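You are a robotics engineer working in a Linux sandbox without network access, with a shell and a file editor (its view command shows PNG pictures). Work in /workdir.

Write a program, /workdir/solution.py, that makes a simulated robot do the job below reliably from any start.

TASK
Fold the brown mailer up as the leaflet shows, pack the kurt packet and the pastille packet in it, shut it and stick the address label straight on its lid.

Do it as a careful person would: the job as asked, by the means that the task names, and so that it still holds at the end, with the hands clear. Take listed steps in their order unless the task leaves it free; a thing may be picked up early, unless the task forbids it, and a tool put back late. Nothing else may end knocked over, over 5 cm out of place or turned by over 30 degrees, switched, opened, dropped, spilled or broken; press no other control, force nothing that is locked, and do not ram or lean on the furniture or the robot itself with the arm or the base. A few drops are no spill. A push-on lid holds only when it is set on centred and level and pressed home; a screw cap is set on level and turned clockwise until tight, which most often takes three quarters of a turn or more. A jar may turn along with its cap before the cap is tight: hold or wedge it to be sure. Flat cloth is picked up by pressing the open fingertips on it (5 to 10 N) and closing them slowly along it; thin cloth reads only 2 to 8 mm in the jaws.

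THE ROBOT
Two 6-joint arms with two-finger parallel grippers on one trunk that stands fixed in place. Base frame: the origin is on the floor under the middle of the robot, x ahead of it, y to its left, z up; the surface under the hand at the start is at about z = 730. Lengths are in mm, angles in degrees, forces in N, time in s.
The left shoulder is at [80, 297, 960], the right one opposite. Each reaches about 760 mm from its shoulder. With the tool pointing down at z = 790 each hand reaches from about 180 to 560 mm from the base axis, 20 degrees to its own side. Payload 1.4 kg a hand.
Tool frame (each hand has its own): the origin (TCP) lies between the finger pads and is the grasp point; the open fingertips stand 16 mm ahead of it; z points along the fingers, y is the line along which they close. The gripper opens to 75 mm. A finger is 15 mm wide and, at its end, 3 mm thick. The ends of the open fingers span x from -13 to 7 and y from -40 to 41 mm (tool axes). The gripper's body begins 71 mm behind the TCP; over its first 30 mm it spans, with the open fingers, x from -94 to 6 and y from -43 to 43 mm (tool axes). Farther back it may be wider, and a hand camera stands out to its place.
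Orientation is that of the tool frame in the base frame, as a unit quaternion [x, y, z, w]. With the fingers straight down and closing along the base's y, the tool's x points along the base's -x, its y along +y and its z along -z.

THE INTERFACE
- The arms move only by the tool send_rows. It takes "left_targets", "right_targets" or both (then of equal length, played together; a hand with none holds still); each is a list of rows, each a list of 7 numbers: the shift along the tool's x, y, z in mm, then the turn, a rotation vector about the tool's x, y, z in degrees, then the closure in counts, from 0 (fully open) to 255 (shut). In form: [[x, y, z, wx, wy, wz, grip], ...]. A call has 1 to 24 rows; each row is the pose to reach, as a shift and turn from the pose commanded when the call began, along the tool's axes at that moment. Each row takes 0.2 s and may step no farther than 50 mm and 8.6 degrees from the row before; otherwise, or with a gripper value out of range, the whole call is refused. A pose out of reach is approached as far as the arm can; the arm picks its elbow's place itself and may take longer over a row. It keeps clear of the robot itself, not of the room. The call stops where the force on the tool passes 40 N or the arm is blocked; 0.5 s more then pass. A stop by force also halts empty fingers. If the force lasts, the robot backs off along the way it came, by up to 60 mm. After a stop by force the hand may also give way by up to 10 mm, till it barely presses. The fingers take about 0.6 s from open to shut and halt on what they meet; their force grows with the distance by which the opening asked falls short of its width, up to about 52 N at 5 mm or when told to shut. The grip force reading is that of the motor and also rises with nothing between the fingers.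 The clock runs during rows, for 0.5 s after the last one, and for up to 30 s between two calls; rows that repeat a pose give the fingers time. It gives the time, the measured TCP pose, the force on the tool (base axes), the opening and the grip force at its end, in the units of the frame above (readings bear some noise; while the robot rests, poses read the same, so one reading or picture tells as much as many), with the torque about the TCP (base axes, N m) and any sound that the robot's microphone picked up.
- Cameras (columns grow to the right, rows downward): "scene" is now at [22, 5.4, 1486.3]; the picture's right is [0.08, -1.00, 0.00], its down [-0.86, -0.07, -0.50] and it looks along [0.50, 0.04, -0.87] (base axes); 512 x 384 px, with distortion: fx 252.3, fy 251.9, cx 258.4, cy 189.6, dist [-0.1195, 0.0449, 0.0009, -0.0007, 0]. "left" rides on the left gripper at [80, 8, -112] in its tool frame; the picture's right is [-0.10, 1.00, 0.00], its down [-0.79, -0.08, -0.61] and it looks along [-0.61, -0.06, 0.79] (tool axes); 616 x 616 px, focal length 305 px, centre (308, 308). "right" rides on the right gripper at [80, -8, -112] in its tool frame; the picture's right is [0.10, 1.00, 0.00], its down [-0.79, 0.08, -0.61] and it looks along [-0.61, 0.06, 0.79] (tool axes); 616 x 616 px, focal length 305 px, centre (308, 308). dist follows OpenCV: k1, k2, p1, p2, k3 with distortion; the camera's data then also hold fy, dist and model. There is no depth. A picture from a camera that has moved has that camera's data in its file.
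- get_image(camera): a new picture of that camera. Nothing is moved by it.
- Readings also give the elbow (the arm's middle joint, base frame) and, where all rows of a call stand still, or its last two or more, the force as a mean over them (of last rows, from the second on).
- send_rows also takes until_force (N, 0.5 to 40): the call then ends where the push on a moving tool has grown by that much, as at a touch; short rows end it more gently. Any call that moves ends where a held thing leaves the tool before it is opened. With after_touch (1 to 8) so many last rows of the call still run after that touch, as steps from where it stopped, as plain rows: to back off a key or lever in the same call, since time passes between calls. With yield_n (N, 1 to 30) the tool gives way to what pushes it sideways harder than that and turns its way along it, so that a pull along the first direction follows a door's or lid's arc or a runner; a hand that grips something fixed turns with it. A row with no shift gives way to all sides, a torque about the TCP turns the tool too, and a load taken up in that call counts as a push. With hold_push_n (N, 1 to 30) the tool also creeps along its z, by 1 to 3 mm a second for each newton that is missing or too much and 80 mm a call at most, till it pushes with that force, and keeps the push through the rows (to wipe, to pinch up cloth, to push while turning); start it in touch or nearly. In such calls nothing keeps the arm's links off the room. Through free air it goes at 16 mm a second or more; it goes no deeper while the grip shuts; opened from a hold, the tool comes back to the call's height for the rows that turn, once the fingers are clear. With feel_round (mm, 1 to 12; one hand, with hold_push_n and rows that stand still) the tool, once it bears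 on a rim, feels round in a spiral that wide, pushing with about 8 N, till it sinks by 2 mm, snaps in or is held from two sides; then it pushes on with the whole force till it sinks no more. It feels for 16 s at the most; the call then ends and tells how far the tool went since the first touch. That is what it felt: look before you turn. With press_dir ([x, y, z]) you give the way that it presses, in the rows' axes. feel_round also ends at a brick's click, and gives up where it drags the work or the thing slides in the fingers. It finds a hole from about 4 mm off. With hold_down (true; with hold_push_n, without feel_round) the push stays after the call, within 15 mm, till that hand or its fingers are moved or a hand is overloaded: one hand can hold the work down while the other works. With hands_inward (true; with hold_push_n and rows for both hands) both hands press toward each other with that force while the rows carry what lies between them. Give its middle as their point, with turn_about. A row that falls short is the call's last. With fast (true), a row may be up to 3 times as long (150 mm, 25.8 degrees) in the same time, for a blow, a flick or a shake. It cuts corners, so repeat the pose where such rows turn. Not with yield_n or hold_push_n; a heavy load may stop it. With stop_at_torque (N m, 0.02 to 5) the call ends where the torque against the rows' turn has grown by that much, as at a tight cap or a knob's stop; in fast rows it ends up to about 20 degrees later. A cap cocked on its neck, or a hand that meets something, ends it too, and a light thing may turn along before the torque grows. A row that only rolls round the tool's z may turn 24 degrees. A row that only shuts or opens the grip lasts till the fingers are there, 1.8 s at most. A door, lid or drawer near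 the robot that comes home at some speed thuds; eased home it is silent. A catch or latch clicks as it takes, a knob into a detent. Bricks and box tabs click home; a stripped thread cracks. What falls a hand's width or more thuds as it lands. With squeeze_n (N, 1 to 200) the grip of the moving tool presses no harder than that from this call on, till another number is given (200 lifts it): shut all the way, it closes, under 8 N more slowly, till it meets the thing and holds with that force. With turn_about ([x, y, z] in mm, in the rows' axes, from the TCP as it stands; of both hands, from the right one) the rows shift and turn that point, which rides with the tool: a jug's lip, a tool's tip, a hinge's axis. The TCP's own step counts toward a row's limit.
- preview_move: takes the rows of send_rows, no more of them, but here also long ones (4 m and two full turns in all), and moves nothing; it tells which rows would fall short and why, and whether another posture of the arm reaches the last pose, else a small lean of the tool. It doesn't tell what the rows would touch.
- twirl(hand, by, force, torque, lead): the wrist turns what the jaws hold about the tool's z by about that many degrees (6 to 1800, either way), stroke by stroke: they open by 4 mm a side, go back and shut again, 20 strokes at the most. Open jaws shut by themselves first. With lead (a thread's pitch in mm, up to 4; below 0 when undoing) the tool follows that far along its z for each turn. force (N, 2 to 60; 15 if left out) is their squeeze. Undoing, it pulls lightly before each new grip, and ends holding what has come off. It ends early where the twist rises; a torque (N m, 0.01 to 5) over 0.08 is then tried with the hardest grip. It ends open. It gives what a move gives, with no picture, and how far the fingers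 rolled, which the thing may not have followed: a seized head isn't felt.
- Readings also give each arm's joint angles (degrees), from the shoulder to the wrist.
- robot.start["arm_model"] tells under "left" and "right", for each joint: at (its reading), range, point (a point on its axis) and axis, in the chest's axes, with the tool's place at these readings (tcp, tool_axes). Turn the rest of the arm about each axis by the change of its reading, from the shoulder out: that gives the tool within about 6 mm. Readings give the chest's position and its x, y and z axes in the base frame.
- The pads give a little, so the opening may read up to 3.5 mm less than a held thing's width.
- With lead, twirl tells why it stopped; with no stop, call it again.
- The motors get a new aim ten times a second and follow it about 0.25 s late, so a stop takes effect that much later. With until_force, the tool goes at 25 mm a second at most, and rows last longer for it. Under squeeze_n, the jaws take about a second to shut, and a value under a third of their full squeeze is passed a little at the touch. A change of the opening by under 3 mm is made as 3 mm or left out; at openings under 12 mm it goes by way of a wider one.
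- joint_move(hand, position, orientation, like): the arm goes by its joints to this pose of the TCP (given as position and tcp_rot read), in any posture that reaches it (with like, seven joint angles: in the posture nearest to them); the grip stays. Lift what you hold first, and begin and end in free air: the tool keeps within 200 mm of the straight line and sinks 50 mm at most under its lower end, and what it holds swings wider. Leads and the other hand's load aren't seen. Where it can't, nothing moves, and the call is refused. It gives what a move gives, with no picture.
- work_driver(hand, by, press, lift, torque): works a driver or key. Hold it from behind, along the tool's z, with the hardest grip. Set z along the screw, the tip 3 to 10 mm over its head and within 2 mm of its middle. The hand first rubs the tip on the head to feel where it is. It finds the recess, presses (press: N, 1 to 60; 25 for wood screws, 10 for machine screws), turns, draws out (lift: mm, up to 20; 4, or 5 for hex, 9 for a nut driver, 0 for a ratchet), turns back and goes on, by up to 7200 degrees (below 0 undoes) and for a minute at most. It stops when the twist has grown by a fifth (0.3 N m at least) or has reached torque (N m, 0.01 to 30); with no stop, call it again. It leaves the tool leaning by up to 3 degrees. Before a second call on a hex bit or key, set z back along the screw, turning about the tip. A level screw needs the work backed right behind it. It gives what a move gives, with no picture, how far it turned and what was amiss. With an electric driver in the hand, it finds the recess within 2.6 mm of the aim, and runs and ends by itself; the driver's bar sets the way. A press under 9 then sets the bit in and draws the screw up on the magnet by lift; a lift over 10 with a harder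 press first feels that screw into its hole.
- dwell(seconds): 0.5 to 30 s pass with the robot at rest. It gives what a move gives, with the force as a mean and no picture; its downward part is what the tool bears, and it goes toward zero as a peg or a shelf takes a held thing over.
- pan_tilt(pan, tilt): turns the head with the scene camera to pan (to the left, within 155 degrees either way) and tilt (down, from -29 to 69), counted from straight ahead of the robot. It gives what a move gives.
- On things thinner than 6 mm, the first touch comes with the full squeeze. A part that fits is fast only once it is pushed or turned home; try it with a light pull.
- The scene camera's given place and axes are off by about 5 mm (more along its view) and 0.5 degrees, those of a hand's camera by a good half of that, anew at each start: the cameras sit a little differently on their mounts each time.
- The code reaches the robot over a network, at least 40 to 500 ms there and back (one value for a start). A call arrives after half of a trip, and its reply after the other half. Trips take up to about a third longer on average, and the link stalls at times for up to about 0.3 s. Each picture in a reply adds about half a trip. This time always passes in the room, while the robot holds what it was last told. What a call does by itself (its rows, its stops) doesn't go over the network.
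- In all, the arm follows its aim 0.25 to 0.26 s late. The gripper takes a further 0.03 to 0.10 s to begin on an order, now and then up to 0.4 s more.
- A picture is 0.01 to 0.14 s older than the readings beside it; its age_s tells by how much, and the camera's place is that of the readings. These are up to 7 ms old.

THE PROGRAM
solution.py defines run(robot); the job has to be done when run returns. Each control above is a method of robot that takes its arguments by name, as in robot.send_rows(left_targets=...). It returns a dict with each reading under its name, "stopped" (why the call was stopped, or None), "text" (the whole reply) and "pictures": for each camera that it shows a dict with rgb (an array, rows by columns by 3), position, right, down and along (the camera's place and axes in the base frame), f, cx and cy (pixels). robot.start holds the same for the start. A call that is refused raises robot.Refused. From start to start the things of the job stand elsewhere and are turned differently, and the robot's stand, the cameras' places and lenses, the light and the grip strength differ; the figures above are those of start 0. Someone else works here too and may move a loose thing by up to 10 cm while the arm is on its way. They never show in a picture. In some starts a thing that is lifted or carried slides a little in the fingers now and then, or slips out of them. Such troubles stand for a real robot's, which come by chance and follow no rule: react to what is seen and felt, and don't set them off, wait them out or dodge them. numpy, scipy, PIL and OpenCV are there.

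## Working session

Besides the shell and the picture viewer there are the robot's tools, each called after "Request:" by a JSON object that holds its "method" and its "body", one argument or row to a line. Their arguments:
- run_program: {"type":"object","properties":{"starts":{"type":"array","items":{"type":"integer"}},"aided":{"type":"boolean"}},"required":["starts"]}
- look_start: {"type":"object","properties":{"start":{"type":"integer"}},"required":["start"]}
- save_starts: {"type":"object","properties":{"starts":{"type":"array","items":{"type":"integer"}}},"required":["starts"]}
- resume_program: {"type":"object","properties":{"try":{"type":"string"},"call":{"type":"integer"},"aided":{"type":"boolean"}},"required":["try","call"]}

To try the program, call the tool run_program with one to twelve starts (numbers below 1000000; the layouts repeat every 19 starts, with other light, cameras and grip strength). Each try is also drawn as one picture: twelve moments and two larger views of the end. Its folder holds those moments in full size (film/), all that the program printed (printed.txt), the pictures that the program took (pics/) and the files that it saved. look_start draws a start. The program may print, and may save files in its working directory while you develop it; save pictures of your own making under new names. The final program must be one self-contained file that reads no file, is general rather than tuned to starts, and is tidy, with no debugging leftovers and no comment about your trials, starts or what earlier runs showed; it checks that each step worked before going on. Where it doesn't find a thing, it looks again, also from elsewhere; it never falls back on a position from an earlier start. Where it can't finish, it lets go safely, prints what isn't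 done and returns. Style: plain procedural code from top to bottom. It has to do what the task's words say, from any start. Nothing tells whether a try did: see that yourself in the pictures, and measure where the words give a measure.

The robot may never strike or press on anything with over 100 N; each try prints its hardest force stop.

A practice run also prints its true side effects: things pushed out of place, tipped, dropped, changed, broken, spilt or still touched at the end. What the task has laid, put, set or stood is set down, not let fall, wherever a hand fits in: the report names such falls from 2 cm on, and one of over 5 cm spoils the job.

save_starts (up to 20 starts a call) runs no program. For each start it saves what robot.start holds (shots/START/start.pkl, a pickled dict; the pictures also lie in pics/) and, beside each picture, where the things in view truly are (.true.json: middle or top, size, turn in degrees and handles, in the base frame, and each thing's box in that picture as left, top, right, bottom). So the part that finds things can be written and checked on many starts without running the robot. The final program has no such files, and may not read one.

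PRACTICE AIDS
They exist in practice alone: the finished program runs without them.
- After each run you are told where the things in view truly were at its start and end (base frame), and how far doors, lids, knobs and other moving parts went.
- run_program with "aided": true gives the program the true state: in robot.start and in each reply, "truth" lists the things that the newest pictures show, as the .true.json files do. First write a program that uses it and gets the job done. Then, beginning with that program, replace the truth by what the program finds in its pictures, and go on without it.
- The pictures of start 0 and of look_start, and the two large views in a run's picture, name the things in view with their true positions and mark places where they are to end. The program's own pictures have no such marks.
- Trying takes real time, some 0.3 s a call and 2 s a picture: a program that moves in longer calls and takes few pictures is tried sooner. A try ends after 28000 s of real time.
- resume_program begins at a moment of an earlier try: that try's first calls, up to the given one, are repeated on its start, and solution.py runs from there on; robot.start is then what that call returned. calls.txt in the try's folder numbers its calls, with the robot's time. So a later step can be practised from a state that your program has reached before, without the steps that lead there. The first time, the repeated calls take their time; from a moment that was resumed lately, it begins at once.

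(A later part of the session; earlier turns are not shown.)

```bash
cd /workdir; cat src/a_arm.py
```

```text
"""Folds the brown mailer, packs the two packets, shuts it and sticks the label on its lid."""
import re
from types import SimpleNamespace

import cv2
import numpy as np
from scipy.ndimage import map_coordinates
from scipy.optimize import least_squares
from scipy.spatial import cKDTree
from scipy.spatial.transform import Rotation as Rot

S = SimpleNamespace()  # what the program knows of the robot and the room
TABLE = 730.0
UP = np.array([0.0, 0.0, 1.0])


class GiveUp(Exception):
    """A step could not be done."""


class Stopped(GiveUp):
    """The robot ended a move by itself."""


# ---------------------------------------------------------------- geometry

def vec(*v):
    return np.array(v, float)


def unit(v):
    return np.asarray(v, float) / np.linalg.norm(v)


def sin(a):
    return np.sin(np.radians(a))


def cos(a):
    return np.cos(np.radians(a))


def wrap(a, period=360.0):
    return (a + period / 2) % period - period / 2


def rx(a):
    c, s = cos(a), sin(a)
    return np.array([[1, 0, 0], [0, c, -s], [0, s, c]])


def ry(a):
    c, s = cos(a), sin(a)
    return np.array([[c, 0, s], [0, 1, 0], [-s, 0, c]])


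def rz(a):
    c, s = cos(a), sin(a)
    return np.array([[c, -s, 0], [s, c, 0], [0, 0, 1]])


def turn(rotvec):
    return Rot.from_rotvec(np.array(rotvec, float), degrees=True).as_matrix()


def turn_of(R):
    return Rot.from_matrix(R).as_rotvec(degrees=True)


def pose(p, R):
    T = np.eye(4)
    T[:3, :3], T[:3, 3] = R, p
    return T


def inverse(T):
    return pose(-T[:3, :3].T @ T[:3, 3], T[:3, :3].T)


def apply(T, P):
    return np.asarray(P, float) @ T[:3, :3].T + T[:3, 3]


def nudge(x, pivot=(0, 0, 0)):
    """A small turn x[:3] about the pivot, then a shift x[3:]."""
    R = turn(x[:3])
    return pose(pivot - R @ pivot + x[3:6], R)


def tool(z, y):
    """The tool's axes with the fingers along z, closing as nearly along y as can be."""
    z = unit(z)
    y = unit(y - z * (z @ y))
    return np.column_stack([np.cross(y, z), y, z])


def robust_fit(residuals, x, scales, plain):
    """Gauss-Newton steps that discount misses beyond each scale in turn, but for the last few, plain, ones."""
    for scale in scales:
        r = residuals(x)
        J = np.column_stack([(residuals(x + d) - r) / 0.01 for d in 0.01 * np.eye(len(x))])
        step = np.zeros(len(x))
        for _ in range(6):
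            weight = 1 / (1 + ((r + J @ step) / scale) ** 2)
            weight[len(r) - plain:] = 1
            step = -np.linalg.solve((J.T * weight) @ J + 1e-9 * np.eye(len(x)), (J.T * weight) @ r)
        x = x + step
    return x


DOWN = tool([0, 0, -1], [0, 1, 0])


# ---------------------------------------------------------------- the arms

SIDE = {'left': 1.0, 'right': -1.0}
OTHER = {'left': 'right', 'right': 'left'}
Q_LOW, Q_HIGH = vec(-148, -88, 22, -88, 2, -118), vec(173, 118, 175, 88, 178, 118)
UPPER_ARM, FOREARM, ELBOW_SET, WRIST = 264.0, 245.0, 60.0, 74.0
HAND, HAND_MASS = vec(44.2, 0, 166.4), vec(26, 0, 76)
PLAY = vec(0.35, 1.28, 1.02, 0.95, 0.95, 0.85)  # degrees by which friction holds a joint back
SAG = vec(0, 0.17, 0.22, 0, 0.15, 0)
STIFFNESS = vec(80, 80, 80, 10, 10, 10)  # N m per radian
FLEX = 0.08  # the gears give by this much more, unseen by the readings
DROOP = 0.00056  # degrees for each kg mm
TIP, PALM = vec(4.5, 0, 16), vec(5, 0, -71)


def shoulder(h):
    return vec(60, 300 * SIDE[h], 960)


def reach_to(h, p):
    return np.linalg.norm((p - shoulder(h))[:2])


def chain(h, q):
    """The tool's pose as the robot reckons it, and a point on and the direction of each axis."""
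    s = SIDE[h]
    R1 = rz(-s * q[0])
    R2 = R1 @ ry(q[1])
    R3 = R2 @ ry(q[2])
    R4 = R3 @ ry(q[3])
    R5 = R4 @ rx(-s * (q[4] - 90))
    R6 = R5 @ rz(-s * q[5])
    P = np.cumsum([shoulder(h), R1[:, 0] * 20, R2[:, 2] * UPPER_ARM, R3 @ [-ELBOW_SET, 0, FOREARM],
                   R4[:, 2] * WRIST, np.zeros(3)], axis=0)
    axes = np.array([-s * UP, R1[:, 1], R1[:, 1], R1[:, 1], -s * R4[:, 0], -s * R5[:, 2]])
    return pose(P[5] + R6 @ HAND, R6), P, axes


def plain_joints(h, T):
    """The joint angles that give this pose by the robot's own reckoning."""
    s, R = SIDE[h], T[:3, :3]
    w = T[:3, 3] - R @ HAND - shoulder(h)
    heading = np.degrees(np.arctan2(w[1], w[0]))
    M = rz(-heading) @ R
    side = -np.degrees(np.arcsin(np.clip(M[1, 2], -1, 1)))
    pitch = np.degrees(np.arctan2(M[0, 2], M[2, 2])) % 360
    N = (ry(pitch) @ rx(side)).T @ M
    roll = np.degrees(np.arctan2(N[1, 0], N[0, 0]))
    r, z = np.hypot(w[0], w[1]) - 20 - WRIST * sin(pitch), w[2] - WRIST * cos(pitch)
    fore = np.hypot(FOREARM, ELBOW_SET)
    bend = np.arccos(np.clip((r * r + z * z - UPPER_ARM ** 2 - fore ** 2) / (2 * UPPER_ARM * fore), -1, 1))
    q2 = np.degrees(np.arctan2(r, z) - np.arctan2(fore * np.sin(bend), UPPER_ARM + fore * np.cos(bend)))
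    q3 = np.degrees(bend + np.arctan2(ELBOW_SET, FOREARM))
    return vec(-s * heading, q2, q3, pitch - q2 - q3, 90 - s * side, -s * roll)


def droop(q):
    """Degrees by which the arm's own weight bends its gears."""
    elbow = UPPER_ARM * sin(q[1])
    wrist = FOREARM * sin(q[1] + q[2]) - ELBOW_SET * cos(q[1] + q[2])
    beyond = 2.1 * wrist + 145 * sin(q[1] + q[2] + q[3])
    pitch = q[1] + q[2] + q[3]
    hand = rx(90 - q[4]) @ rz(-q[5]) @ HAND_MASS
    levers = np.cross([(0, 1, 0), (-1, 0, 0), rx(90 - q[4]) @ -UP], [hand + WRIST * UP, hand, hand]) @ vec(sin(pitch), 0, -cos(pitch))
    return DROOP * np.r_[0, 3.3 * elbow + beyond, beyond, 10 * levers]


def tool_pose(h, q, err=None):
    """Where the tool truly is at these readings; err holds the joints' and the mount's errors."""
    err = S.err[h] if err is None else err
    return nudge(err[6:12], shoulder(h)) @ chain(h, q + droop(q) + err[:6])[0]


def joints_for(h, p, R, point=TIP):
    """The readings at which that point of the tool truly is at p, with the axes R."""
    err = S.err[h]
    q = plain_joints(h, inverse(nudge(err[6:12], shoulder(h))) @ pose(p - R @ point, R)) - err[:6]
    return q - droop(q - droop(q))


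def joint_margin(q):
    return min((q - Q_LOW).min(), (Q_HIGH - q).min())


def margin_of(h, w):
    return joint_margin(joints_for(h, w.p, w.R, TIP if w.point is None else w.point))


def joints(h):
    return np.delete(np.array(S.last[h + '_joint angles'], float), 2)


def give(h, arm):
    """Degrees by which each motor has to lead so that the tool bears the wanted force."""
    T, P, axes = chain(h, arm.aim + S.err[h][:6])
    return np.degrees(np.cross(axes, apply(T, arm.point) - P) @ arm.force / 1000 / STIFFNESS)


def true_joints(h):
    return joints(h) - FLEX * give(h, S.arm[h])


def where(h, point=None):
    return apply(tool_pose(h, true_joints(h)), S.arm[h].point if point is None else point)


def width(h):
    return S.last[h + '_gripper_width']


def counts(opening):
    return int(np.clip(round(255 * (1 - opening / 75)), 0, 255))


def balls(h, q, opening, err=None):
    """Balls (x, y, z, radius) that stand for the fingers (the first six), the hand and the forearm."""
    err = S.err[h] if err is None else err
    T, P, _ = chain(h, q + droop(q) + err[:6])
    y = opening / 2
    hand = [(x, s * (y + dy), z, r) for x, dy, z, r in ((4, 1, 13, 3), (-5, 3, -8, 11), (-16, 4, -35, 18)) for s in (1, -1)]
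    hand += [(x, 25 * s, -82, 21) for x in (-15, -73) for s in (1, -1)]
    hand += [(-44, 0, -115, 35), (-44, 0, -165, 35), (20, 0, -118, 14), (50, 0, -118, 14), (80, 0, -116, 24)]
    hand = np.array(hand, float)
    arm = [P[4], P[3]] + [P[2] + (P[3] - P[2]) * t for t in (0, 0.25, 0.5, 0.75)]
    middles = apply(nudge(err[6:12], shoulder(h)), np.vstack([apply(T, hand[:, :3]), arm]))
    return np.column_stack([middles, np.r_[hand[:, 3], [38] * len(arm)]])


def gap_to_block(B, low, high):
    return (np.linalg.norm(np.maximum(np.maximum(low - B[:, :3], B[:, :3] - high), 0), axis=1) - B[:, 3]).min()


def gap_to_stand(h, B):
    column = gap_to_block(B[:-5], shoulder(h) - (0, 0, 100), shoulder(h) + (0, 0, 40)) - 55
    return min(column, gap_to_block(B, vec(-300, -400, 805), vec(168, 400, 897)))


def gap_to_things(B):
    """From these balls to the feeder and to the foot of the leaflet."""
    return (np.hypot(on_map(S.clear, B), np.maximum(0, B[:, 2] - TABLE - 75)) - B[:, 3]).min()


def gap_between(A, B):
    return (np.linalg.norm(A[:, None, :3] - B[None, :, :3], axis=2) - A[:, None, 3] - B[None, :, 3]).min()


def room(h, p, R, opening=0.0, point=TIP, others=None):
    """Millimetres to spare in this pose: to the joints' ends, the robot's stand, the table, other balls."""
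    q = joints_for(h, p, R, point)
    B = balls(h, q, opening)
    spare = [4 * (joint_margin(q) - 3), gap_to_stand(h, B) - 20, 2 * ((B[6:, 2] - B[6:, 3]).min() - TABLE - 8), gap_to_things(B) - 7]
    return min(spare if others is None else spare + [gap_between(B, others) - 15])


def lean(heading, angle, roll=0.0):
    """A tool whose top leans by angle toward heading; at roll 0 the camera is on that side too."""
    return rz(heading + 180) @ ry(-angle) @ rz(roll) @ DOWN


def take_readings_as_aim(h):
    arm = S.arm[h]
    arm.aim, arm.lead, arm.trim, arm.force = joints(h), np.zeros(6), np.zeros(6), np.zeros(3)
    arm.sent = chain(h, arm.aim)[0]


def way(p, R, force=(0, 0, 0), opening=None, point=None, step=30.0, swing=6.0, hold=0):
    """A place for a point of the tool, the force to bear there, and mm and degrees a row."""
    return SimpleNamespace(p=np.array(p, float), R=R, force=np.array(force, float), opening=opening,
                           point=point, step=step, swing=swing, hold=hold)


def plan_rows(h, ways):
    """Aims that lead the soft joints by their friction and by the give under the force."""
    arm, rows = SimpleNamespace(**vars(S.arm[h])), []
    for w in ways:
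        arm.point = arm.point if w.point is None else np.array(w.point, float)
        arm.opening = arm.opening if w.opening is None else w.opening
        T = tool_pose(h, arm.aim)
        p0, R0, force0 = apply(T, arm.point), T[:3, :3], arm.force
        swing = turn_of(R0.T @ w.R)
        n = max(1, int(np.ceil(max(np.linalg.norm(w.p - p0) / w.step, np.linalg.norm(swing) / w.swing) - 1e-3)))
        for t in np.minimum(np.arange(1, n + w.hold + 1) / n, 1):
            q = joints_for(h, p0 + (w.p - p0) * t, R0 @ turn(swing * t), arm.point)
            if joint_margin(q) < 0:
                say('beyond reach', h, w.p, q)
            arm.lead = np.clip(arm.lead + 6 * (q - arm.aim), -PLAY, PLAY)
            arm.aim, arm.force = q, force0 + (w.force - force0) * t
            arm.sent = chain(h, np.clip(q + arm.lead + arm.trim - SAG + (1 + FLEX) * give(h, arm), Q_LOW, Q_HIGH))[0]
            rows.append(SimpleNamespace(**vars(arm)))
    return rows


def go(ways, **options):
    """Moves the hands named in ways together; False if the robot stopped on the way."""
    plans = {h: plan_rows(h, w if isinstance(w, list) else [w]) for h, w in ways.items()}
    return play([{h: plan[min(i, len(plan) - 1)] for h, plan in plans.items()} for i in range(max(map(len, plans.values())))], **options)


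def play(aims, snaps=0, **options):
    """Sends aims in rows that are short enough; so many times it goes on where card has snapped away from the fingers."""
    hands, longest = list(aims[0]), 3 if options.get('fast') else 1
    rows = [{h: S.arm[h] for h in hands}]
    for after in aims:
        before = rows[-1]
        steps = {h: inverse(before[h].sent) @ after[h].sent for h in hands}
        parts = max(max(np.linalg.norm(D[:3, 3]) / 49, np.linalg.norm(turn_of(D[:3, :3])) / 8.4) for D in steps.values())
        parts = max(1, int(np.ceil(parts / longest)))
        for t in np.arange(1, parts + 1) / parts:
            rows.append({h: SimpleNamespace(**vars(after[h])) for h in hands})
            for h, D in steps.items():
                rows[-1][h].sent = before[h].sent @ pose(D[:3, 3] * t, turn(turn_of(D[:3, :3]) * t))
    for i in range(1, len(rows), 24):
        part, targets = rows[i:i + 24], {}
        for h in hands:
            steps = [inverse(S.arm[h].sent) @ row[h].sent for row in part]
            targets[h + '_targets'] = [D[:3, 3].tolist() + turn_of(D[:3, :3]).tolist() + [counts(row[h].opening)]
                                       for D, row in zip(steps, part)]
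        heard(S.robot.send_rows(**targets, **options))
        stop = re.search(r'stopped in row (\d+)', S.last['text'])
        done = min(int(stop[1]), len(part)) if stop else len(part)
        S.arm.update({h: SimpleNamespace(**vars(arm)) for h, arm in part[done - 1].items()})
        if S.last['stopped'] or 'out of reach' in S.last['text']:
            for h in SIDE:
                take_readings_as_aim(h)
                S.unsure.add(h)
            return snaps > 0 and 'left the tool' in S.last['text'] and play(rows[i + done - 1:], snaps - 1, **options)
    return True


def stay(h, **changes):
    """A way that keeps the hand's present aim."""
    arm = S.arm[h]
    T = tool_pose(h, arm.aim)
    return way(apply(T, arm.point), T[:3, :3], **{'force': arm.force, **changes})


def route(h, p, R, opening=None, point=TIP, over=0.0):
    """Long rows through free air: up to the height over, across with each joint turning the short way, down to p."""
    T = tool_pose(h, S.arm[h].aim)
    start, end = (np.r_[v[:2], max(v[2], over)] for v in (apply(T, point), np.array(p, float)))
    q0, q1 = joints_for(h, start, T[:3, :3], point), joints_for(h, end, R, point)
    swing = np.linalg.norm(turn_of(T[:3, :3].T @ R))
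    n = 1 + int(np.ceil(max(np.linalg.norm(end - start) / 70, abs(q1 - q0).max() / 15, swing / 14)))
    ways = [way(start, T[:3, :3], point=point, step=45)] if over > apply(T, point)[2] + 1 else []
    for t in np.interp(np.arange(1, n + 1), [0, 1, n - 1, n], [0, 0.5, n - 1.5, n - 1]) / (n - 1) if n > 2 else (0.5, 1):
        place, axes = start + (end - start) * t, tool_pose(h, q0 + (q1 - q0) * t)[:3, :3]
        place[0] += max(0, 25 - gap_to_stand(h, balls(h, joints_for(h, place, axes, point), 75))) * (t < 1)
        ways.append(way(place, axes, opening=opening, point=point, step=120, swing=22))
    return ways + [way(p, R, step=35)]


def fly(routes):
    """Takes hands along routes; one of two waits for the other where they would come too close."""
    if len(routes) == 2:
        bodies = {h: [balls(h, arm.aim, arm.opening) for arm in [S.arm[h]] + plan_rows(h, routes[h])] for h in SIDE}

        def gap(choice):
            late, wait = choice
            A, B = bodies[late][:1] * wait + bodies[late], bodies[OTHER[late]]
            return min(30, *(gap_between(A[min(i, len(A) - 1)], B[min(i, len(B) - 1)]) for i in range(1, max(len(A), len(B))))) - wait / 2

        late, wait = max(((h, wait) for wait in (0, 2, 4, 7, 11) for h in SIDE), key=gap)
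        routes = {**routes, late: [stay(late)] * wait + routes[late]}
    if not go(routes, fast=True):
        raise Stopped('an arm met something on its way')


def settle(*hands, within=1.2):
    """Corrects each joint by its reading till hands that touch nothing are at their aims."""
    for _ in range(3):
        off = [h for h in hands if np.linalg.norm(where(h) - stay(h).p) > within]
        for h in off:
            arm = S.arm[h]
            miss = arm.aim - joints(h)
            miss[abs(miss) < 0.14] = 0
            short = miss * arm.lead > 0.95 * abs(miss) * PLAY
            arm.trim = arm.trim + np.clip(miss, -1, 1) * short
            arm.lead = np.where(miss == 0, arm.lead, np.sign(miss) * PLAY)
        if off:
            go({h: stay(h, hold=1) for h in off})


def anchor():
    """After a stop, makes the robot's commanded poses known again; the hands must be in free air."""
    for h in sorted(S.unsure):
        arm = S.arm[h]
        T = chain(h, arm.aim)[0]
        try:
            heard(S.robot.joint_move(hand=h, position=T[:3, 3].tolist(), orientation=Rot.from_matrix(T[:3, :3]).as_quat().tolist(),
                                     like=np.insert(arm.aim, 2, 0).tolist()))
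        except S.robot.Refused:
            say('  anchor refused', h, arm.aim)
            continue
        arm.sent, arm.lead, arm.trim = T, np.zeros(6), np.zeros(6)
        S.unsure.discard(h)


def heard(reply):
    S.last = reply
    S.clicks += reply['text'].count('click')
    note(reply)


def begin(robot):
    S.robot, S.last, S.unsure, S.clicks, S.handled, S.rounds = robot, robot.start, set(), 0, set(), []
    S.err = {'left': np.zeros(18), 'right': np.zeros(18), 'scene': np.zeros(6)}
    S.mount = {h: inverse(pose(S.last[h + '_position'], Rot.from_quat(S.last[h + '_tcp_rot']).as_matrix()))
               @ given_pose(S.last['pictures'][h]) for h in SIDE if 'pictures' in S.last and h in S.last['pictures']}
    S.arm = {h: SimpleNamespace(point=TIP, opening=75.0) for h in SIDE}
    for h in SIDE:
        take_readings_as_aim(h)
```

```bash
cd /workdir; cat src/j_run.py; cat lg.sh tr.sh
```

```text
# ---------------------------------------------------------------- the job

def attempt(step, outcomes, least, tries=3, **spread):
    """Does a step till a look shows that no angle is less than its least; outcomes holds the angles that it may leave."""
    for _ in range(tries):
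        before = {name: S.box[name] for name in outcomes[0]}
        try:
            step()
        except Stopped as e:
            recover();say('  FAILED',e)
        look(*outcomes, before, **spread)
        if all(S.box[name] >= angle for name, angle in least.items()):
            return True
        say('  FAILED', {name: round(S.box[name]) for name in least})
    return False


def insist(done, trouble):
    if not done:
        raise GiveUp(trouble)


def front_wall_up():
    for least in (52, 62, 68):
        lift_lid_end(least)
        if attempt(raise_front, [{'front': 68}], {'front': 55}, 1 + (least == 68), front=6, lid=3):
            return
    raise GiveUp('the front wall stays down')


def back_wall_up():
    insist(attempt(stand_lid_up, [{'back': 38, 'lid': 5}], {'back': 26}, tuck=2), 'the lid stays down')
    insist(attempt(raise_back, [{'back': 47, 'lid': 2}], {'back': 39}, tuck=2) or S.box['back'] > 33, 'the back wall stays down')


def ears_and_side_up(h):
    ears, outer = [h + ' front ear', h + ' back ear'], h + ' outer'
    outcomes = [{**dict(zip(ears, angles)), 'front': 52, 'back': 34} for angles in ((87, 87), (87, 0), (0, 87))]
    insist(attempt(lambda: fold_ears(h), outcomes, dict.fromkeys(ears, 74)) or min(S.box[ear] for ear in ears) > 60, 'an ear stays out')
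    S.box.update(dict.fromkeys(ears, 87))
    if h == 'right' and abs(S.place_for['ears'][1] - S.place_for[h][1]) > 10:
        bring_to('left', S.place_for[h])
    insist(attempt(lambda: raise_side(h), [{outer: 39, 'front': 68, 'back': 39}], {outer: 24}, x=8, y=8), 'a side wall stays down')


def lock(h, step):
    """Rolls a side wall over till it stands by itself and both of its tabs have clicked."""
    names = [h + ' outer', h + ' top', h + ' inner', 'front', 'back']
    rolled, sprung = (90, 85, 93, 87, 89), (50, 33, 70, 68, 42) if h == 'left' else (50, 33, 70, 87, 89)
    stands = False
    for _ in range(5):
        before, again = [S.box[name] for name in names], stands
        try:
            drop_tabs(h, anew=True) if again else step()
        except Stopped as e:
            recover();say('  FAILED',e)
        look(*(dict(zip(names, angles)) for angles in (rolled, sprung, before)), x=8, y=8, yaw=4)
        stands = S.box[h + ' outer'] > 80
        if stands and (S.clicks >= 2 or again):
            S.box.update(zip(names, rolled))
            return
        say('  FAILED lock')
    raise GiveUp('a side wall would not lock')


def wings_and_tuck():
    square_up(PACKING_PLACE)
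    names = ['left wing', 'right wing', 'lid', 'tuck']
    outcomes = [dict(zip(names, angles)) for angles in ((87, 87, 41, 20), (55, 55, 10, 0))]
    insist(attempt(lambda: (fold_wings(), bend_tuck()), outcomes, dict(zip(names, (70, 70, 28))), x=8, y=8, yaw=4), 'the wings are not between the walls')
    S.box.update(dict.fromkeys(names[:2], 87))


def lid_shut():
    inside, outside, spread = {'lid': 76, 'tuck': 100}, {'lid': 57, 'tuck': 66}, {'x': 8, 'y': 8, 'yaw': 4}
    for _ in range(7):
        square_up(SHUTTING_PLACE)
        if S.box['lid'] > 82 or S.box['lid'] + S.box['tuck'] > 152:
            if attempt(press_home, [{'lid': 90, 'tuck': 89}, outside], {'lid': 84}, 1, **spread):
                S.box.update(lid=90, tuck=89)
                return
        elif S.box['tuck'] < 40:
            attempt(curl_tuck, [{'lid': 37, 'tuck': 60}], {'tuck': 40}, 1, **spread)
        else:
            attempt(tuck_in, [inside, outside], {'lid': 66}, 1, **spread)
    raise GiveUp('the lid would not shut')


def label_on():
    for _ in range(4):
        if 'label' in S.handled:
            fly({h: ready(h) for h in SIDE})
            look(x=8, y=8)
            if label_shows():
                press_label()
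                return
        square_up(PACKING_PLACE);label_shows()
        grip = take_label()
        look(holding=True)
        S.handled.add('label')
        lay_label(grip)
    raise GiveUp('the label could not be taken')


def hands_clear():
    fly({h: rest(h) for h in SIDE});lab('end')
    insist(label_shows(), 'the label is not on the lid')


STAGES = (('laying the blank ready', get_ready),
          ('raising the front wall', front_wall_up),
          ('raising the back wall', back_wall_up),
          ('turning the mailer', carry_round),
          ('folding the right ears and side', lambda: ears_and_side_up('right')),
          ('sliding the mailer over', lambda: bring_to('right', S.place_for['left'])),
          ('folding the left ears and side', lambda: ears_and_side_up('left')),
          ('locking the left side', lambda: lock('left', lock_left_side)),
          ('locking the right side', lambda: lock('right', lock_right_side)),
          ('packing', pack_both),
          ('folding the wings and the tuck', wings_and_tuck),
          ('shutting the lid', lid_shut),
          ('sticking the label on', label_on),
          ('the last check', hands_clear))


def do(stage):
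    try:
        stage()
    except Stopped as e:
        recover();say('  FAILED stage',e)
        stage()
    anchor()


def run(robot):
    begin(robot)
    for k, (_, stage) in enumerate(STAGES):
        try:
            do(stage)
        except (GiveUp, robot.Refused) as trouble:
            recover()
            print('Gave up: %s. Not done: %s.' % (trouble, ', '.join(name for name, _ in STAGES[k:])))
            return
    print('The mailer is folded, packed, shut and labelled.')
cut -c1-${2:-190} $(ls -d runs/*start$1 | tail -1)/log.txt | sed 's/  */ /g; s/\[ /[/g'
# tr.sh RUN_START from to : trace and log lines between times
d=/workdir/runs/$1; awk -v a=$2 -v b=$3 '$1>=a && $1<=b' $d/trace.txt | grep -v " look " | sed 's/,73[12],/,/;s/,0 / /;s/ box / b/' | cut -c1-${4:-200}
```

```bash
cd /workdir; cat src/f_drag.py
```

```text
# ---------------------------------------------------------------- making room and bringing the blank into place

def look(*guesses, holding=False, **spread):
    """Brings the mailer's state up to date. Each guess holds angles that may have come about; spread widens its place."""
    free = [name for guess in guesses for name in guess] + [name for name in ('front', 'back') if 4 < S.box[name] < 80]
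    spread = {'x': 6, 'y': 6, 'yaw': 3, **{name: 2 if name == 'front' else 6 for name in free if name not in PLACE}, **spread}
    guesses = [{**S.box, **guess} for guess in guesses or [{}]]
    move({h: stay(h, hold=1) for h in SIDE})
    views = [take_view(name) for name in ('scene', 'left', 'right')]
    S.box, share = fit_mailer(views, guesses, spread);seen(views, spread, share)
    if share < (0.35 if holding else 0.55):
        if not holding:
            recover()
            views = [overview()]
        found = [box for box in (find_mailer(views[0], guess) for guess in guesses) if box]
        if not found:
            raise GiveUp('the mailer is not where or as it should be')
        S.box, share = fit_mailer(views, found, spread);seen(views, spread, share)


def slanted(out, outward, backward=15.0):
    """A tool that closes along the level direction out and leans that way, and toward the robot, as does its camera."""
    ahead = np.cross(out, UP) * np.sign(out[1])
    return turn(np.cross(UP, out) * outward) @ turn(np.cross(ahead, UP) * backward) @ tool(-UP, np.cross(UP, ahead))


def touching(p, R):
    """Where the middle of the shut fingertips is when their lowest corner rests at the height of p."""
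    return p - UP * min(R[2] @ (x, y, 17) for x in (-9, 7) for y in (-3, 3)) + UP * (R[2] @ TIP)


def own_side(h):
    return vec(0, SIDE[h], 0)


def pressing_tool(h, p):
    """A tool for pressing on p that leans to its own side, where it grips best, and as far back as the reach needs."""
    ahead = p[0] - shoulder(h)[0]
    return slanted(own_side(h), np.interp(SIDE[h] * p[1], (200, 330), (40, 20)), np.interp(ahead, (220, 330, 420, 540), (0, 15, 15, 35)))


def drag(tracks, load, over=TABLE + 110):
    """Presses shut fingertips on the first point of each track and draws what is under them along it."""
    fly({h: route(h, P[0] + 22 * UP, pressing_tool(h, P[0]), opening=0, over=over) for h, P in tracks.items()})
    ways = {}
    for h, P in tracks.items():
        first, last = pressing_tool(h, P[0]), pressing_tool(h, P[-1])
        ways[h] = pin(P[0], first, load)
        P = np.array([touching(p, pressing_tool(h, p)) for p in P])
        ways[h] += [way(p, pressing_tool(h, p), load * (0.4 * (p - before) / max(4, np.linalg.norm(p - before)) - UP), step=50, swing=9)
                    for before, p in zip(P, P[1:])]
        ways[h] += [way(P[-1], last, ways[h][-1].force, hold=1), way(P[-1], last, -load / 3 * UP), way(P[-1], last), way(P[-1] + 15 * UP, last), way(P[-1] + 95 * UP, last, step=45, hold=2)]
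    move(ways)


def move(ways, **options):
    if not go(ways, **options):
        raise Stopped('an arm met something')


def holds(h, thickness):
    return thickness * 0.75 - 1.6 < width(h) < thickness + 6


def check_grip(h, thickness):
    if not holds(h, thickness):
        raise Stopped('the %s hand missed its grip' % h)


def recover():
    """Lets go of the mailer and takes both hands up into free air, one after the other if they hinder each other."""
    def away(h):
        now = stay(h)
        back = now.p - 45 * now.R[:, 2] * (now.p[2] < TABLE + 130)
        return [way(now.p, now.R, opening=max(20, S.arm[h].opening, width(h) + 8), hold=2), way(back, now.R, step=20),
                way(back + max(0, TABLE + 130 - back[2]) * UP + 25 * own_side(h), now.R, step=25)]

    if not go({h: away(h) for h in SIDE}, squeeze_n=200):
        for h in ('left', 'right', 'left'):
            go({h: away(h)})
    anchor()


def eased(length, step):
    """Shares of a way, row by row, that begin and end gently."""
    n = max(2, int(np.ceil(length / step)) + 1)
    return np.interp(np.arange(n + 1), [0, 1, n - 1, n], [0, 0.5, n - 1.5, n - 1]) / (n - 1) if n > 2 else vec(0, 0.5, 1)


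def outline(box, extra=()):
    """Points round the mailer in its own axes, with extra ones for the hands."""
    P = placed({**box, 'x': 0, 'y': 0, 'yaw': 0}, EDGE_PANEL[::5], EDGE_POINT[::5])[:, :2]
    return np.vstack([P, *extra])


def laid(P, places):
    """These points of the mailer in the room, for each place (x, y, yaw)."""
    x, y, yaw = np.moveaxis(np.asarray(places, float)[..., None], -2, 0)
    return np.stack([x + P[:, 0] * cos(yaw) - P[:, 1] * sin(yaw), y + P[:, 0] * sin(yaw) + P[:, 1] * cos(yaw)], -1)


def crowding(P, places):
    return (np.maximum(0, 25 - on_map(S.clear, laid(P, places)).min(-1)) / 5) ** 2


def best_place(P, wish, slack):
    """The place nearest to the wish at which these points of the mailer are clear of the feeder and the leaflet."""
    places = np.array(np.meshgrid(*[np.linspace(-2.5, 2.5, n) * s + w for n, s, w in zip((11, 21, 5), slack, wish)])).reshape(3, -1).T
    places = places[places[:, 0] > S.front + 105]
    return places[(crowding(P, places) + (((places - wish) / (np.array(slack) + 1e-6)) ** 2).sum(1)).argmin()]


def best_path(P, start, goal, share=1.0, held=False):
    """Places from start to goal, bowed out so that the mailer touches nothing; unless it is held, it may turn either way."""
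    t, middle, paths, costs = np.linspace(0, share, 25)[:, None], P.mean(0)[None], [], []
    a, b = laid(middle, start), laid(middle, goal)
    short = wrap(goal[2] - start[2])
    for swing in (short, short - 360 * np.sign(short))[:1 if held else 2]:
        yaw = start[2] + swing * t
        for bow in (np.mgrid[-10:11:10, -20:61:20] if held else np.mgrid[-100:101:20, -100:101:20]).reshape(2, -1).T:
            line = a + (b - a) * t + bow * np.sin(np.pi * t)
            path = np.hstack([line - laid(middle, np.hstack([0 * line, yaw]))[:, 0], yaw])
            paths.append(path)
            costs.append(crowding(P, path).max() + crowding(P, path).mean() + (bow ** 2).sum() / 3000 + abs(swing) / 15
                         + (max(0, S.front + 80 - line[:, 0].min()) / 10) ** 2)
    return paths[np.argmin(costs)]


def best_stroke(path):
    """Tracks for two fingertips on the blank that take it as far along the path as the arms allow."""
    spots = np.array([(x, y) for x in range(-180, 181, 20) for y in range(-80, 261, 20)
                      if abs(x) < 50 or abs(y) < 30 or (abs(x) < 110 and abs(y) < 90)], float)
    for n in range(len(path), 2, -1):
        P = laid(spots, path[:n])
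        length = np.linalg.norm(np.diff(P, axis=0), axis=2).sum(0)
        spare = {h: np.minimum.reduce([590 - r, r - 260, 2 * (P[..., 0] - max(S.front + 20, 250)), 0 * r + 4 * (190 - length)]).min(0)
                 for h in SIDE for r in [np.linalg.norm(P - shoulder(h)[:2], axis=2)]}
        apart = P[::3, :, None] - P[::3, None]
        span = np.linalg.norm(apart[0], axis=2)
        score = np.minimum.reduce([np.minimum(spare['left'][:, None], spare['right']) / 2, span - 200,
                                   np.minimum(apart[..., 1].min(0), P[-1, :, None, 1] - P[-1, :, 1]) - 130])
        for k in np.argsort(-score, axis=None)[:12]:
            if score.flat[k] < 0:
                break
            tracks = {h: np.insert(P[:, i], 2, TABLE + CARD, axis=1) for h, i in zip(SIDE, np.unravel_index(k, score.shape))}
            if all(room_for_both({h: (T[i], pressing_tool(h, T[i])) for h, T in tracks.items()}) > 0 for i in (0, n // 2, n - 1)):
                t = eased(max(np.linalg.norm(np.diff(T, axis=0), axis=1).sum() for T in tracks.values()), 22) * (n - 1)
                return {h: np.column_stack([np.interp(t, np.arange(n), c) for c in T.T]) for h, T in tracks.items()}, path[round(0.75 * (n - 1))]
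    raise GiveUp('the mailer lies out of reach')


def room_for_both(poses):
    bodies = {h: balls(h, joints_for(h, p, R), 0) for h, (p, R) in poses.items()}
    return min(room(h, p, R, others=bodies[OTHER[h]]) for h, (p, R) in poses.items())


def place_of(box):
    return vec(*(box[n] for n in PLACE))


def is_at(goal, leeway=1.0):
    miss = place_of(S.box) - goal
    return np.hypot(*miss[:2]) < 15 * leeway and abs(wrap(miss[2])) < 5 * leeway


def drag_blank(goal):
    for _ in range(12):
        if is_at(goal):
            return
        beyond = vec(0, 0, np.clip(wrap(goal[2] - S.box['yaw']), -3, 3))
        tracks, reached = best_stroke(best_path(outline(S.box), place_of(S.box), goal + beyond, 1.15))
        try:
            drag(tracks, 6)
        except Stopped:
            recover()
        S.box.update(zip(PLACE, reached));say('stroke to', reached)
        look(x=20, y=20, yaw=10)
    if not is_at(goal, 2):
        raise GiveUp('the blank would not slide into place')


def plan_places():
    """Where the mailer is to lie for its front and back, and for the rest; and the points that it sweeps on its way."""
    flat = outline(S.box)
    walled = outline({**S.box, 'front': 75, 'back': 75})
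    S.first_place = best_place(outline(S.box, [(x, -215) for x in (-10, 50, 110)]), (410, -15, -4), (20, 50, 6))
    hand = np.array([(250, -140), (250, -80), (300, -80), (325, -30), (330, 10), (325, 50)])
    S.place_for = {'right': best_place(np.vstack([walled, hand]), (430, 50, -90), (8, 60, 0)),
                   'left': best_place(np.minimum(np.vstack([walled, hand]), (200, 400)), (430, -35, -90), (8, 50, 0))}
    S.place_for['ears'] = best_place(np.vstack([walled, np.minimum(hand, (262, 400)), (250, 110)]), np.minimum(S.place_for['right'], (460, 100, 0)), (8, 30, 0))
    paths = [(flat, best_path(flat, place_of(S.box), S.first_place)), (walled, [S.place_for['right']]),
             (walled, best_path(walled, S.first_place, S.place_for['ears'], held=True))]
    hands = [laid(np.array([(-30, 350), (30, 350)]), S.first_place), laid(np.array([(-275, -30), (-275, 30)]), S.place_for['left'])]
    return np.vstack([laid(P, path).reshape(-1, 2) for P, path in paths] + hands)


def parking_spot(name, swept, must=False):
    """The nearest free spot to the left to which the packet can be pushed in a straight line, and how bad that spot is."""
    start, other = S.things[name].top[:2], S.things[PACKETS[1 - PACKETS.index(name)]].top[:2]
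    spots = np.vstack([start, np.mgrid[220:560:10, 200:560:10].reshape(2, -1).T])
    lines = start + np.linspace(0.15, 1, 12)[:, None, None] * (spots - start)
    blank = laid(outline(S.box), place_of(S.box))
    reach, length = (np.linalg.norm(spots - p, axis=1) for p in (shoulder('left')[:2], start))
    on = (spots - start) / (length[:, None] + 1e-6)
    behind = start - 77 * on
    lacks = [80 - cKDTree(swept).query(spots)[0], 65 - on_map(S.bare, spots), 125 - np.linalg.norm(spots - other, axis=1),
             (reach - 490) * (length > 0), (95 - np.linalg.norm(lines - other, axis=2).min(0)) / 2,
             (55 - cKDTree(blank).query(lines)[0].min(0)) / 2, 50 - on_map(S.clear, lines).min(0),
             np.minimum(350 - spots[:, 0], 530 - spots[:, 1]) * (length > 0), (270 - reach) * (length > 0),
             np.minimum(205 + 45 * on[:, 0].clip(0) - behind[:, 0], 470 - behind[:, 1]) * (length > 0), (45 - length) * must]
    cost = np.sum(np.maximum(0, lacks) ** 2, 0) / 10 + length / 10 + 25 * (length > 0)
    return spots[cost.argmin()], cost.min()


def seek(name, h):
    """Looks for a thing with a hand's camera where it was last seen, else with the head, turned ever farther toward it."""
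    for attempt in range(4):
        last = S.things.get(name)
        aim = vec(430, 330 * SIDE[h], TABLE) if last is None else last.top
        hover(h, aim + (15 * attempt, -10 * attempt * SIDE[h], 0), 140 + 30 * attempt)
        found = find_thing(take_view(h), name, near=None if last is None else last.top)
        if found:
            S.things[name] = found;say('  found',name,found.top,found.yaw,'%.2f'%found.score,[truth().get(name.replace('label','address label'),{}).get(k) for k in('centre','yaw')])
            return found
        fly({h: rest(h)})
        if attempt:
            heard(S.robot.pan_tilt(pan=(attempt - 1) * 15 * SIDE[h], tilt=58))
        S.things[name] = find_thing(take_view('scene'), name) or last;say('  not seen',name,S.things[name])
    raise GiveUp('the %s was not found' % name)


def hover(h, p, height):
    """Brings a hand's camera to see p a little short of the fingertips."""
    away = (p - shoulder(h))[:2]
    heading, reach = np.degrees(np.arctan2(away[1], away[0])), np.linalg.norm(away)

    def placing(angle, distance):
        return np.r_[shoulder(h)[:2] + distance * vec(cos(heading), sin(heading)), p[2] + height - 40], lean(heading + 180, angle)

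    def cost(choice):
        tip, R = placing(*choice)
        _, down, ahead = apply(inverse(pose(tip - R @ TIP, R) @ S.mount[h]), p)
        q = joints_for(h, tip, R)
        spare = min(4 * (joint_margin(q) - 3), gap_to_stand(h, balls(h, q, 75)) - 25)
        return abs(np.degrees(np.arctan2(down, ahead)) + 24) + abs(choice[0]) / 4 + ahead / 30 + max(0, -spare)

    tip, R = placing(*min(((angle, distance) for angle in range(-30, 31, 5) for distance in reach + np.arange(-200, 101, 20)), key=cost))
    fly({h: route(h, tip, R, opening=75, over=TABLE + 110) + [way(tip, R, hold=1)]})


def park_packets(swept):
    """Slides the packets out of the mailer's way and into good reach."""
    for _ in range(6):
        spots = {name: parking_spot(name, swept) for name in PACKETS}
        moves = [name for name in PACKETS if np.linalg.norm(spots[name][0] - S.things[name].top[:2]) > 30]
        if not moves:
            return
        name = min(moves, key=lambda name: spots[name][1])
        seek(name, 'left')
        shove(name, parking_spot(name, swept)[0])


def shove(name, spot):
    """Pushes a packet to this spot with the tips of the half-open fingers."""
    packet = S.things[name]
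    if np.linalg.norm(spot - packet.top[:2]) < 10:
        return
    on = unit(np.r_[spot - packet.top[:2], 0]);say('park', name, packet.top, spot)
    start = np.r_[packet.top[:2], TABLE + 6] - (abs(on @ rz(packet.yaw)) @ (28, 53, 0) + 24) * on
    end = np.r_[spot, TABLE + 6] - 38 * on

    def pusher(p, side, angle):
        R = turn(unit(np.cross(p - shoulder('left'), UP)) * angle) @ tool(-UP, side * np.cross(on, UP))
        return touching(p, R) + 23 * abs(R[2, 1]) * UP, R

    def cost(p, side, angle):
        tip, R = pusher(p, side, angle)
        return abs(angle) + sum(3 * max(0, 12 - room('left', tip + z * UP, R, 44)) + 3 * max(0, 18 - margin_of('left', way(tip + z * UP, R))) for z in (0, 70))

    def best_angle(p, side):
        return min(range(-20, 61, 5), key=lambda angle: cost(p, side, angle))

    side = min((1, -1), key=lambda side: sum(cost(p, side, best_angle(p, side)) for p in (start, end)))
    angles = [best_angle(p, side) for p in (start, end)]
    track = [pusher(start + (end - start) * t, side, np.interp(t, (0, 1), angles)) for t in eased(np.linalg.norm(end - start), 18)]
    (p, R), (last, turned) = track[0], track[-1]
    try:
        fly({'left': route('left', p + 45 * UP, R, opening=44, over=TABLE + 110)})
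        move({'left': [way(p + 15 * UP, R), way(p, R, step=8)] + [way(*pose_there, step=45) for pose_there in track[1:] + track[-1:]]
              + [way(last - 15 * on, turned), way(last - 15 * on + 60 * UP, turned)]})
    except Stopped:
        recover()
    packet.top = np.r_[spot, packet.top[2]]
    seek(name, 'left')


def get_ready():
    calibrate_on_blank(far_poses)
    S.things = {name: find_thing(S.overview, name) for name in LOOKS}
    for name in LOOKS:
        if S.things[name] is None:
            seek(name, 'left' if name in PACKETS else 'right')
    survey(S.overview)
    swept = plan_places();say('places', S.first_place, S.place_for)
    park_packets(swept)
    drag_blank(S.first_place)
    calibrate_on_blank(working_poses);set_gauge()
    drag_blank(S.first_place)
```

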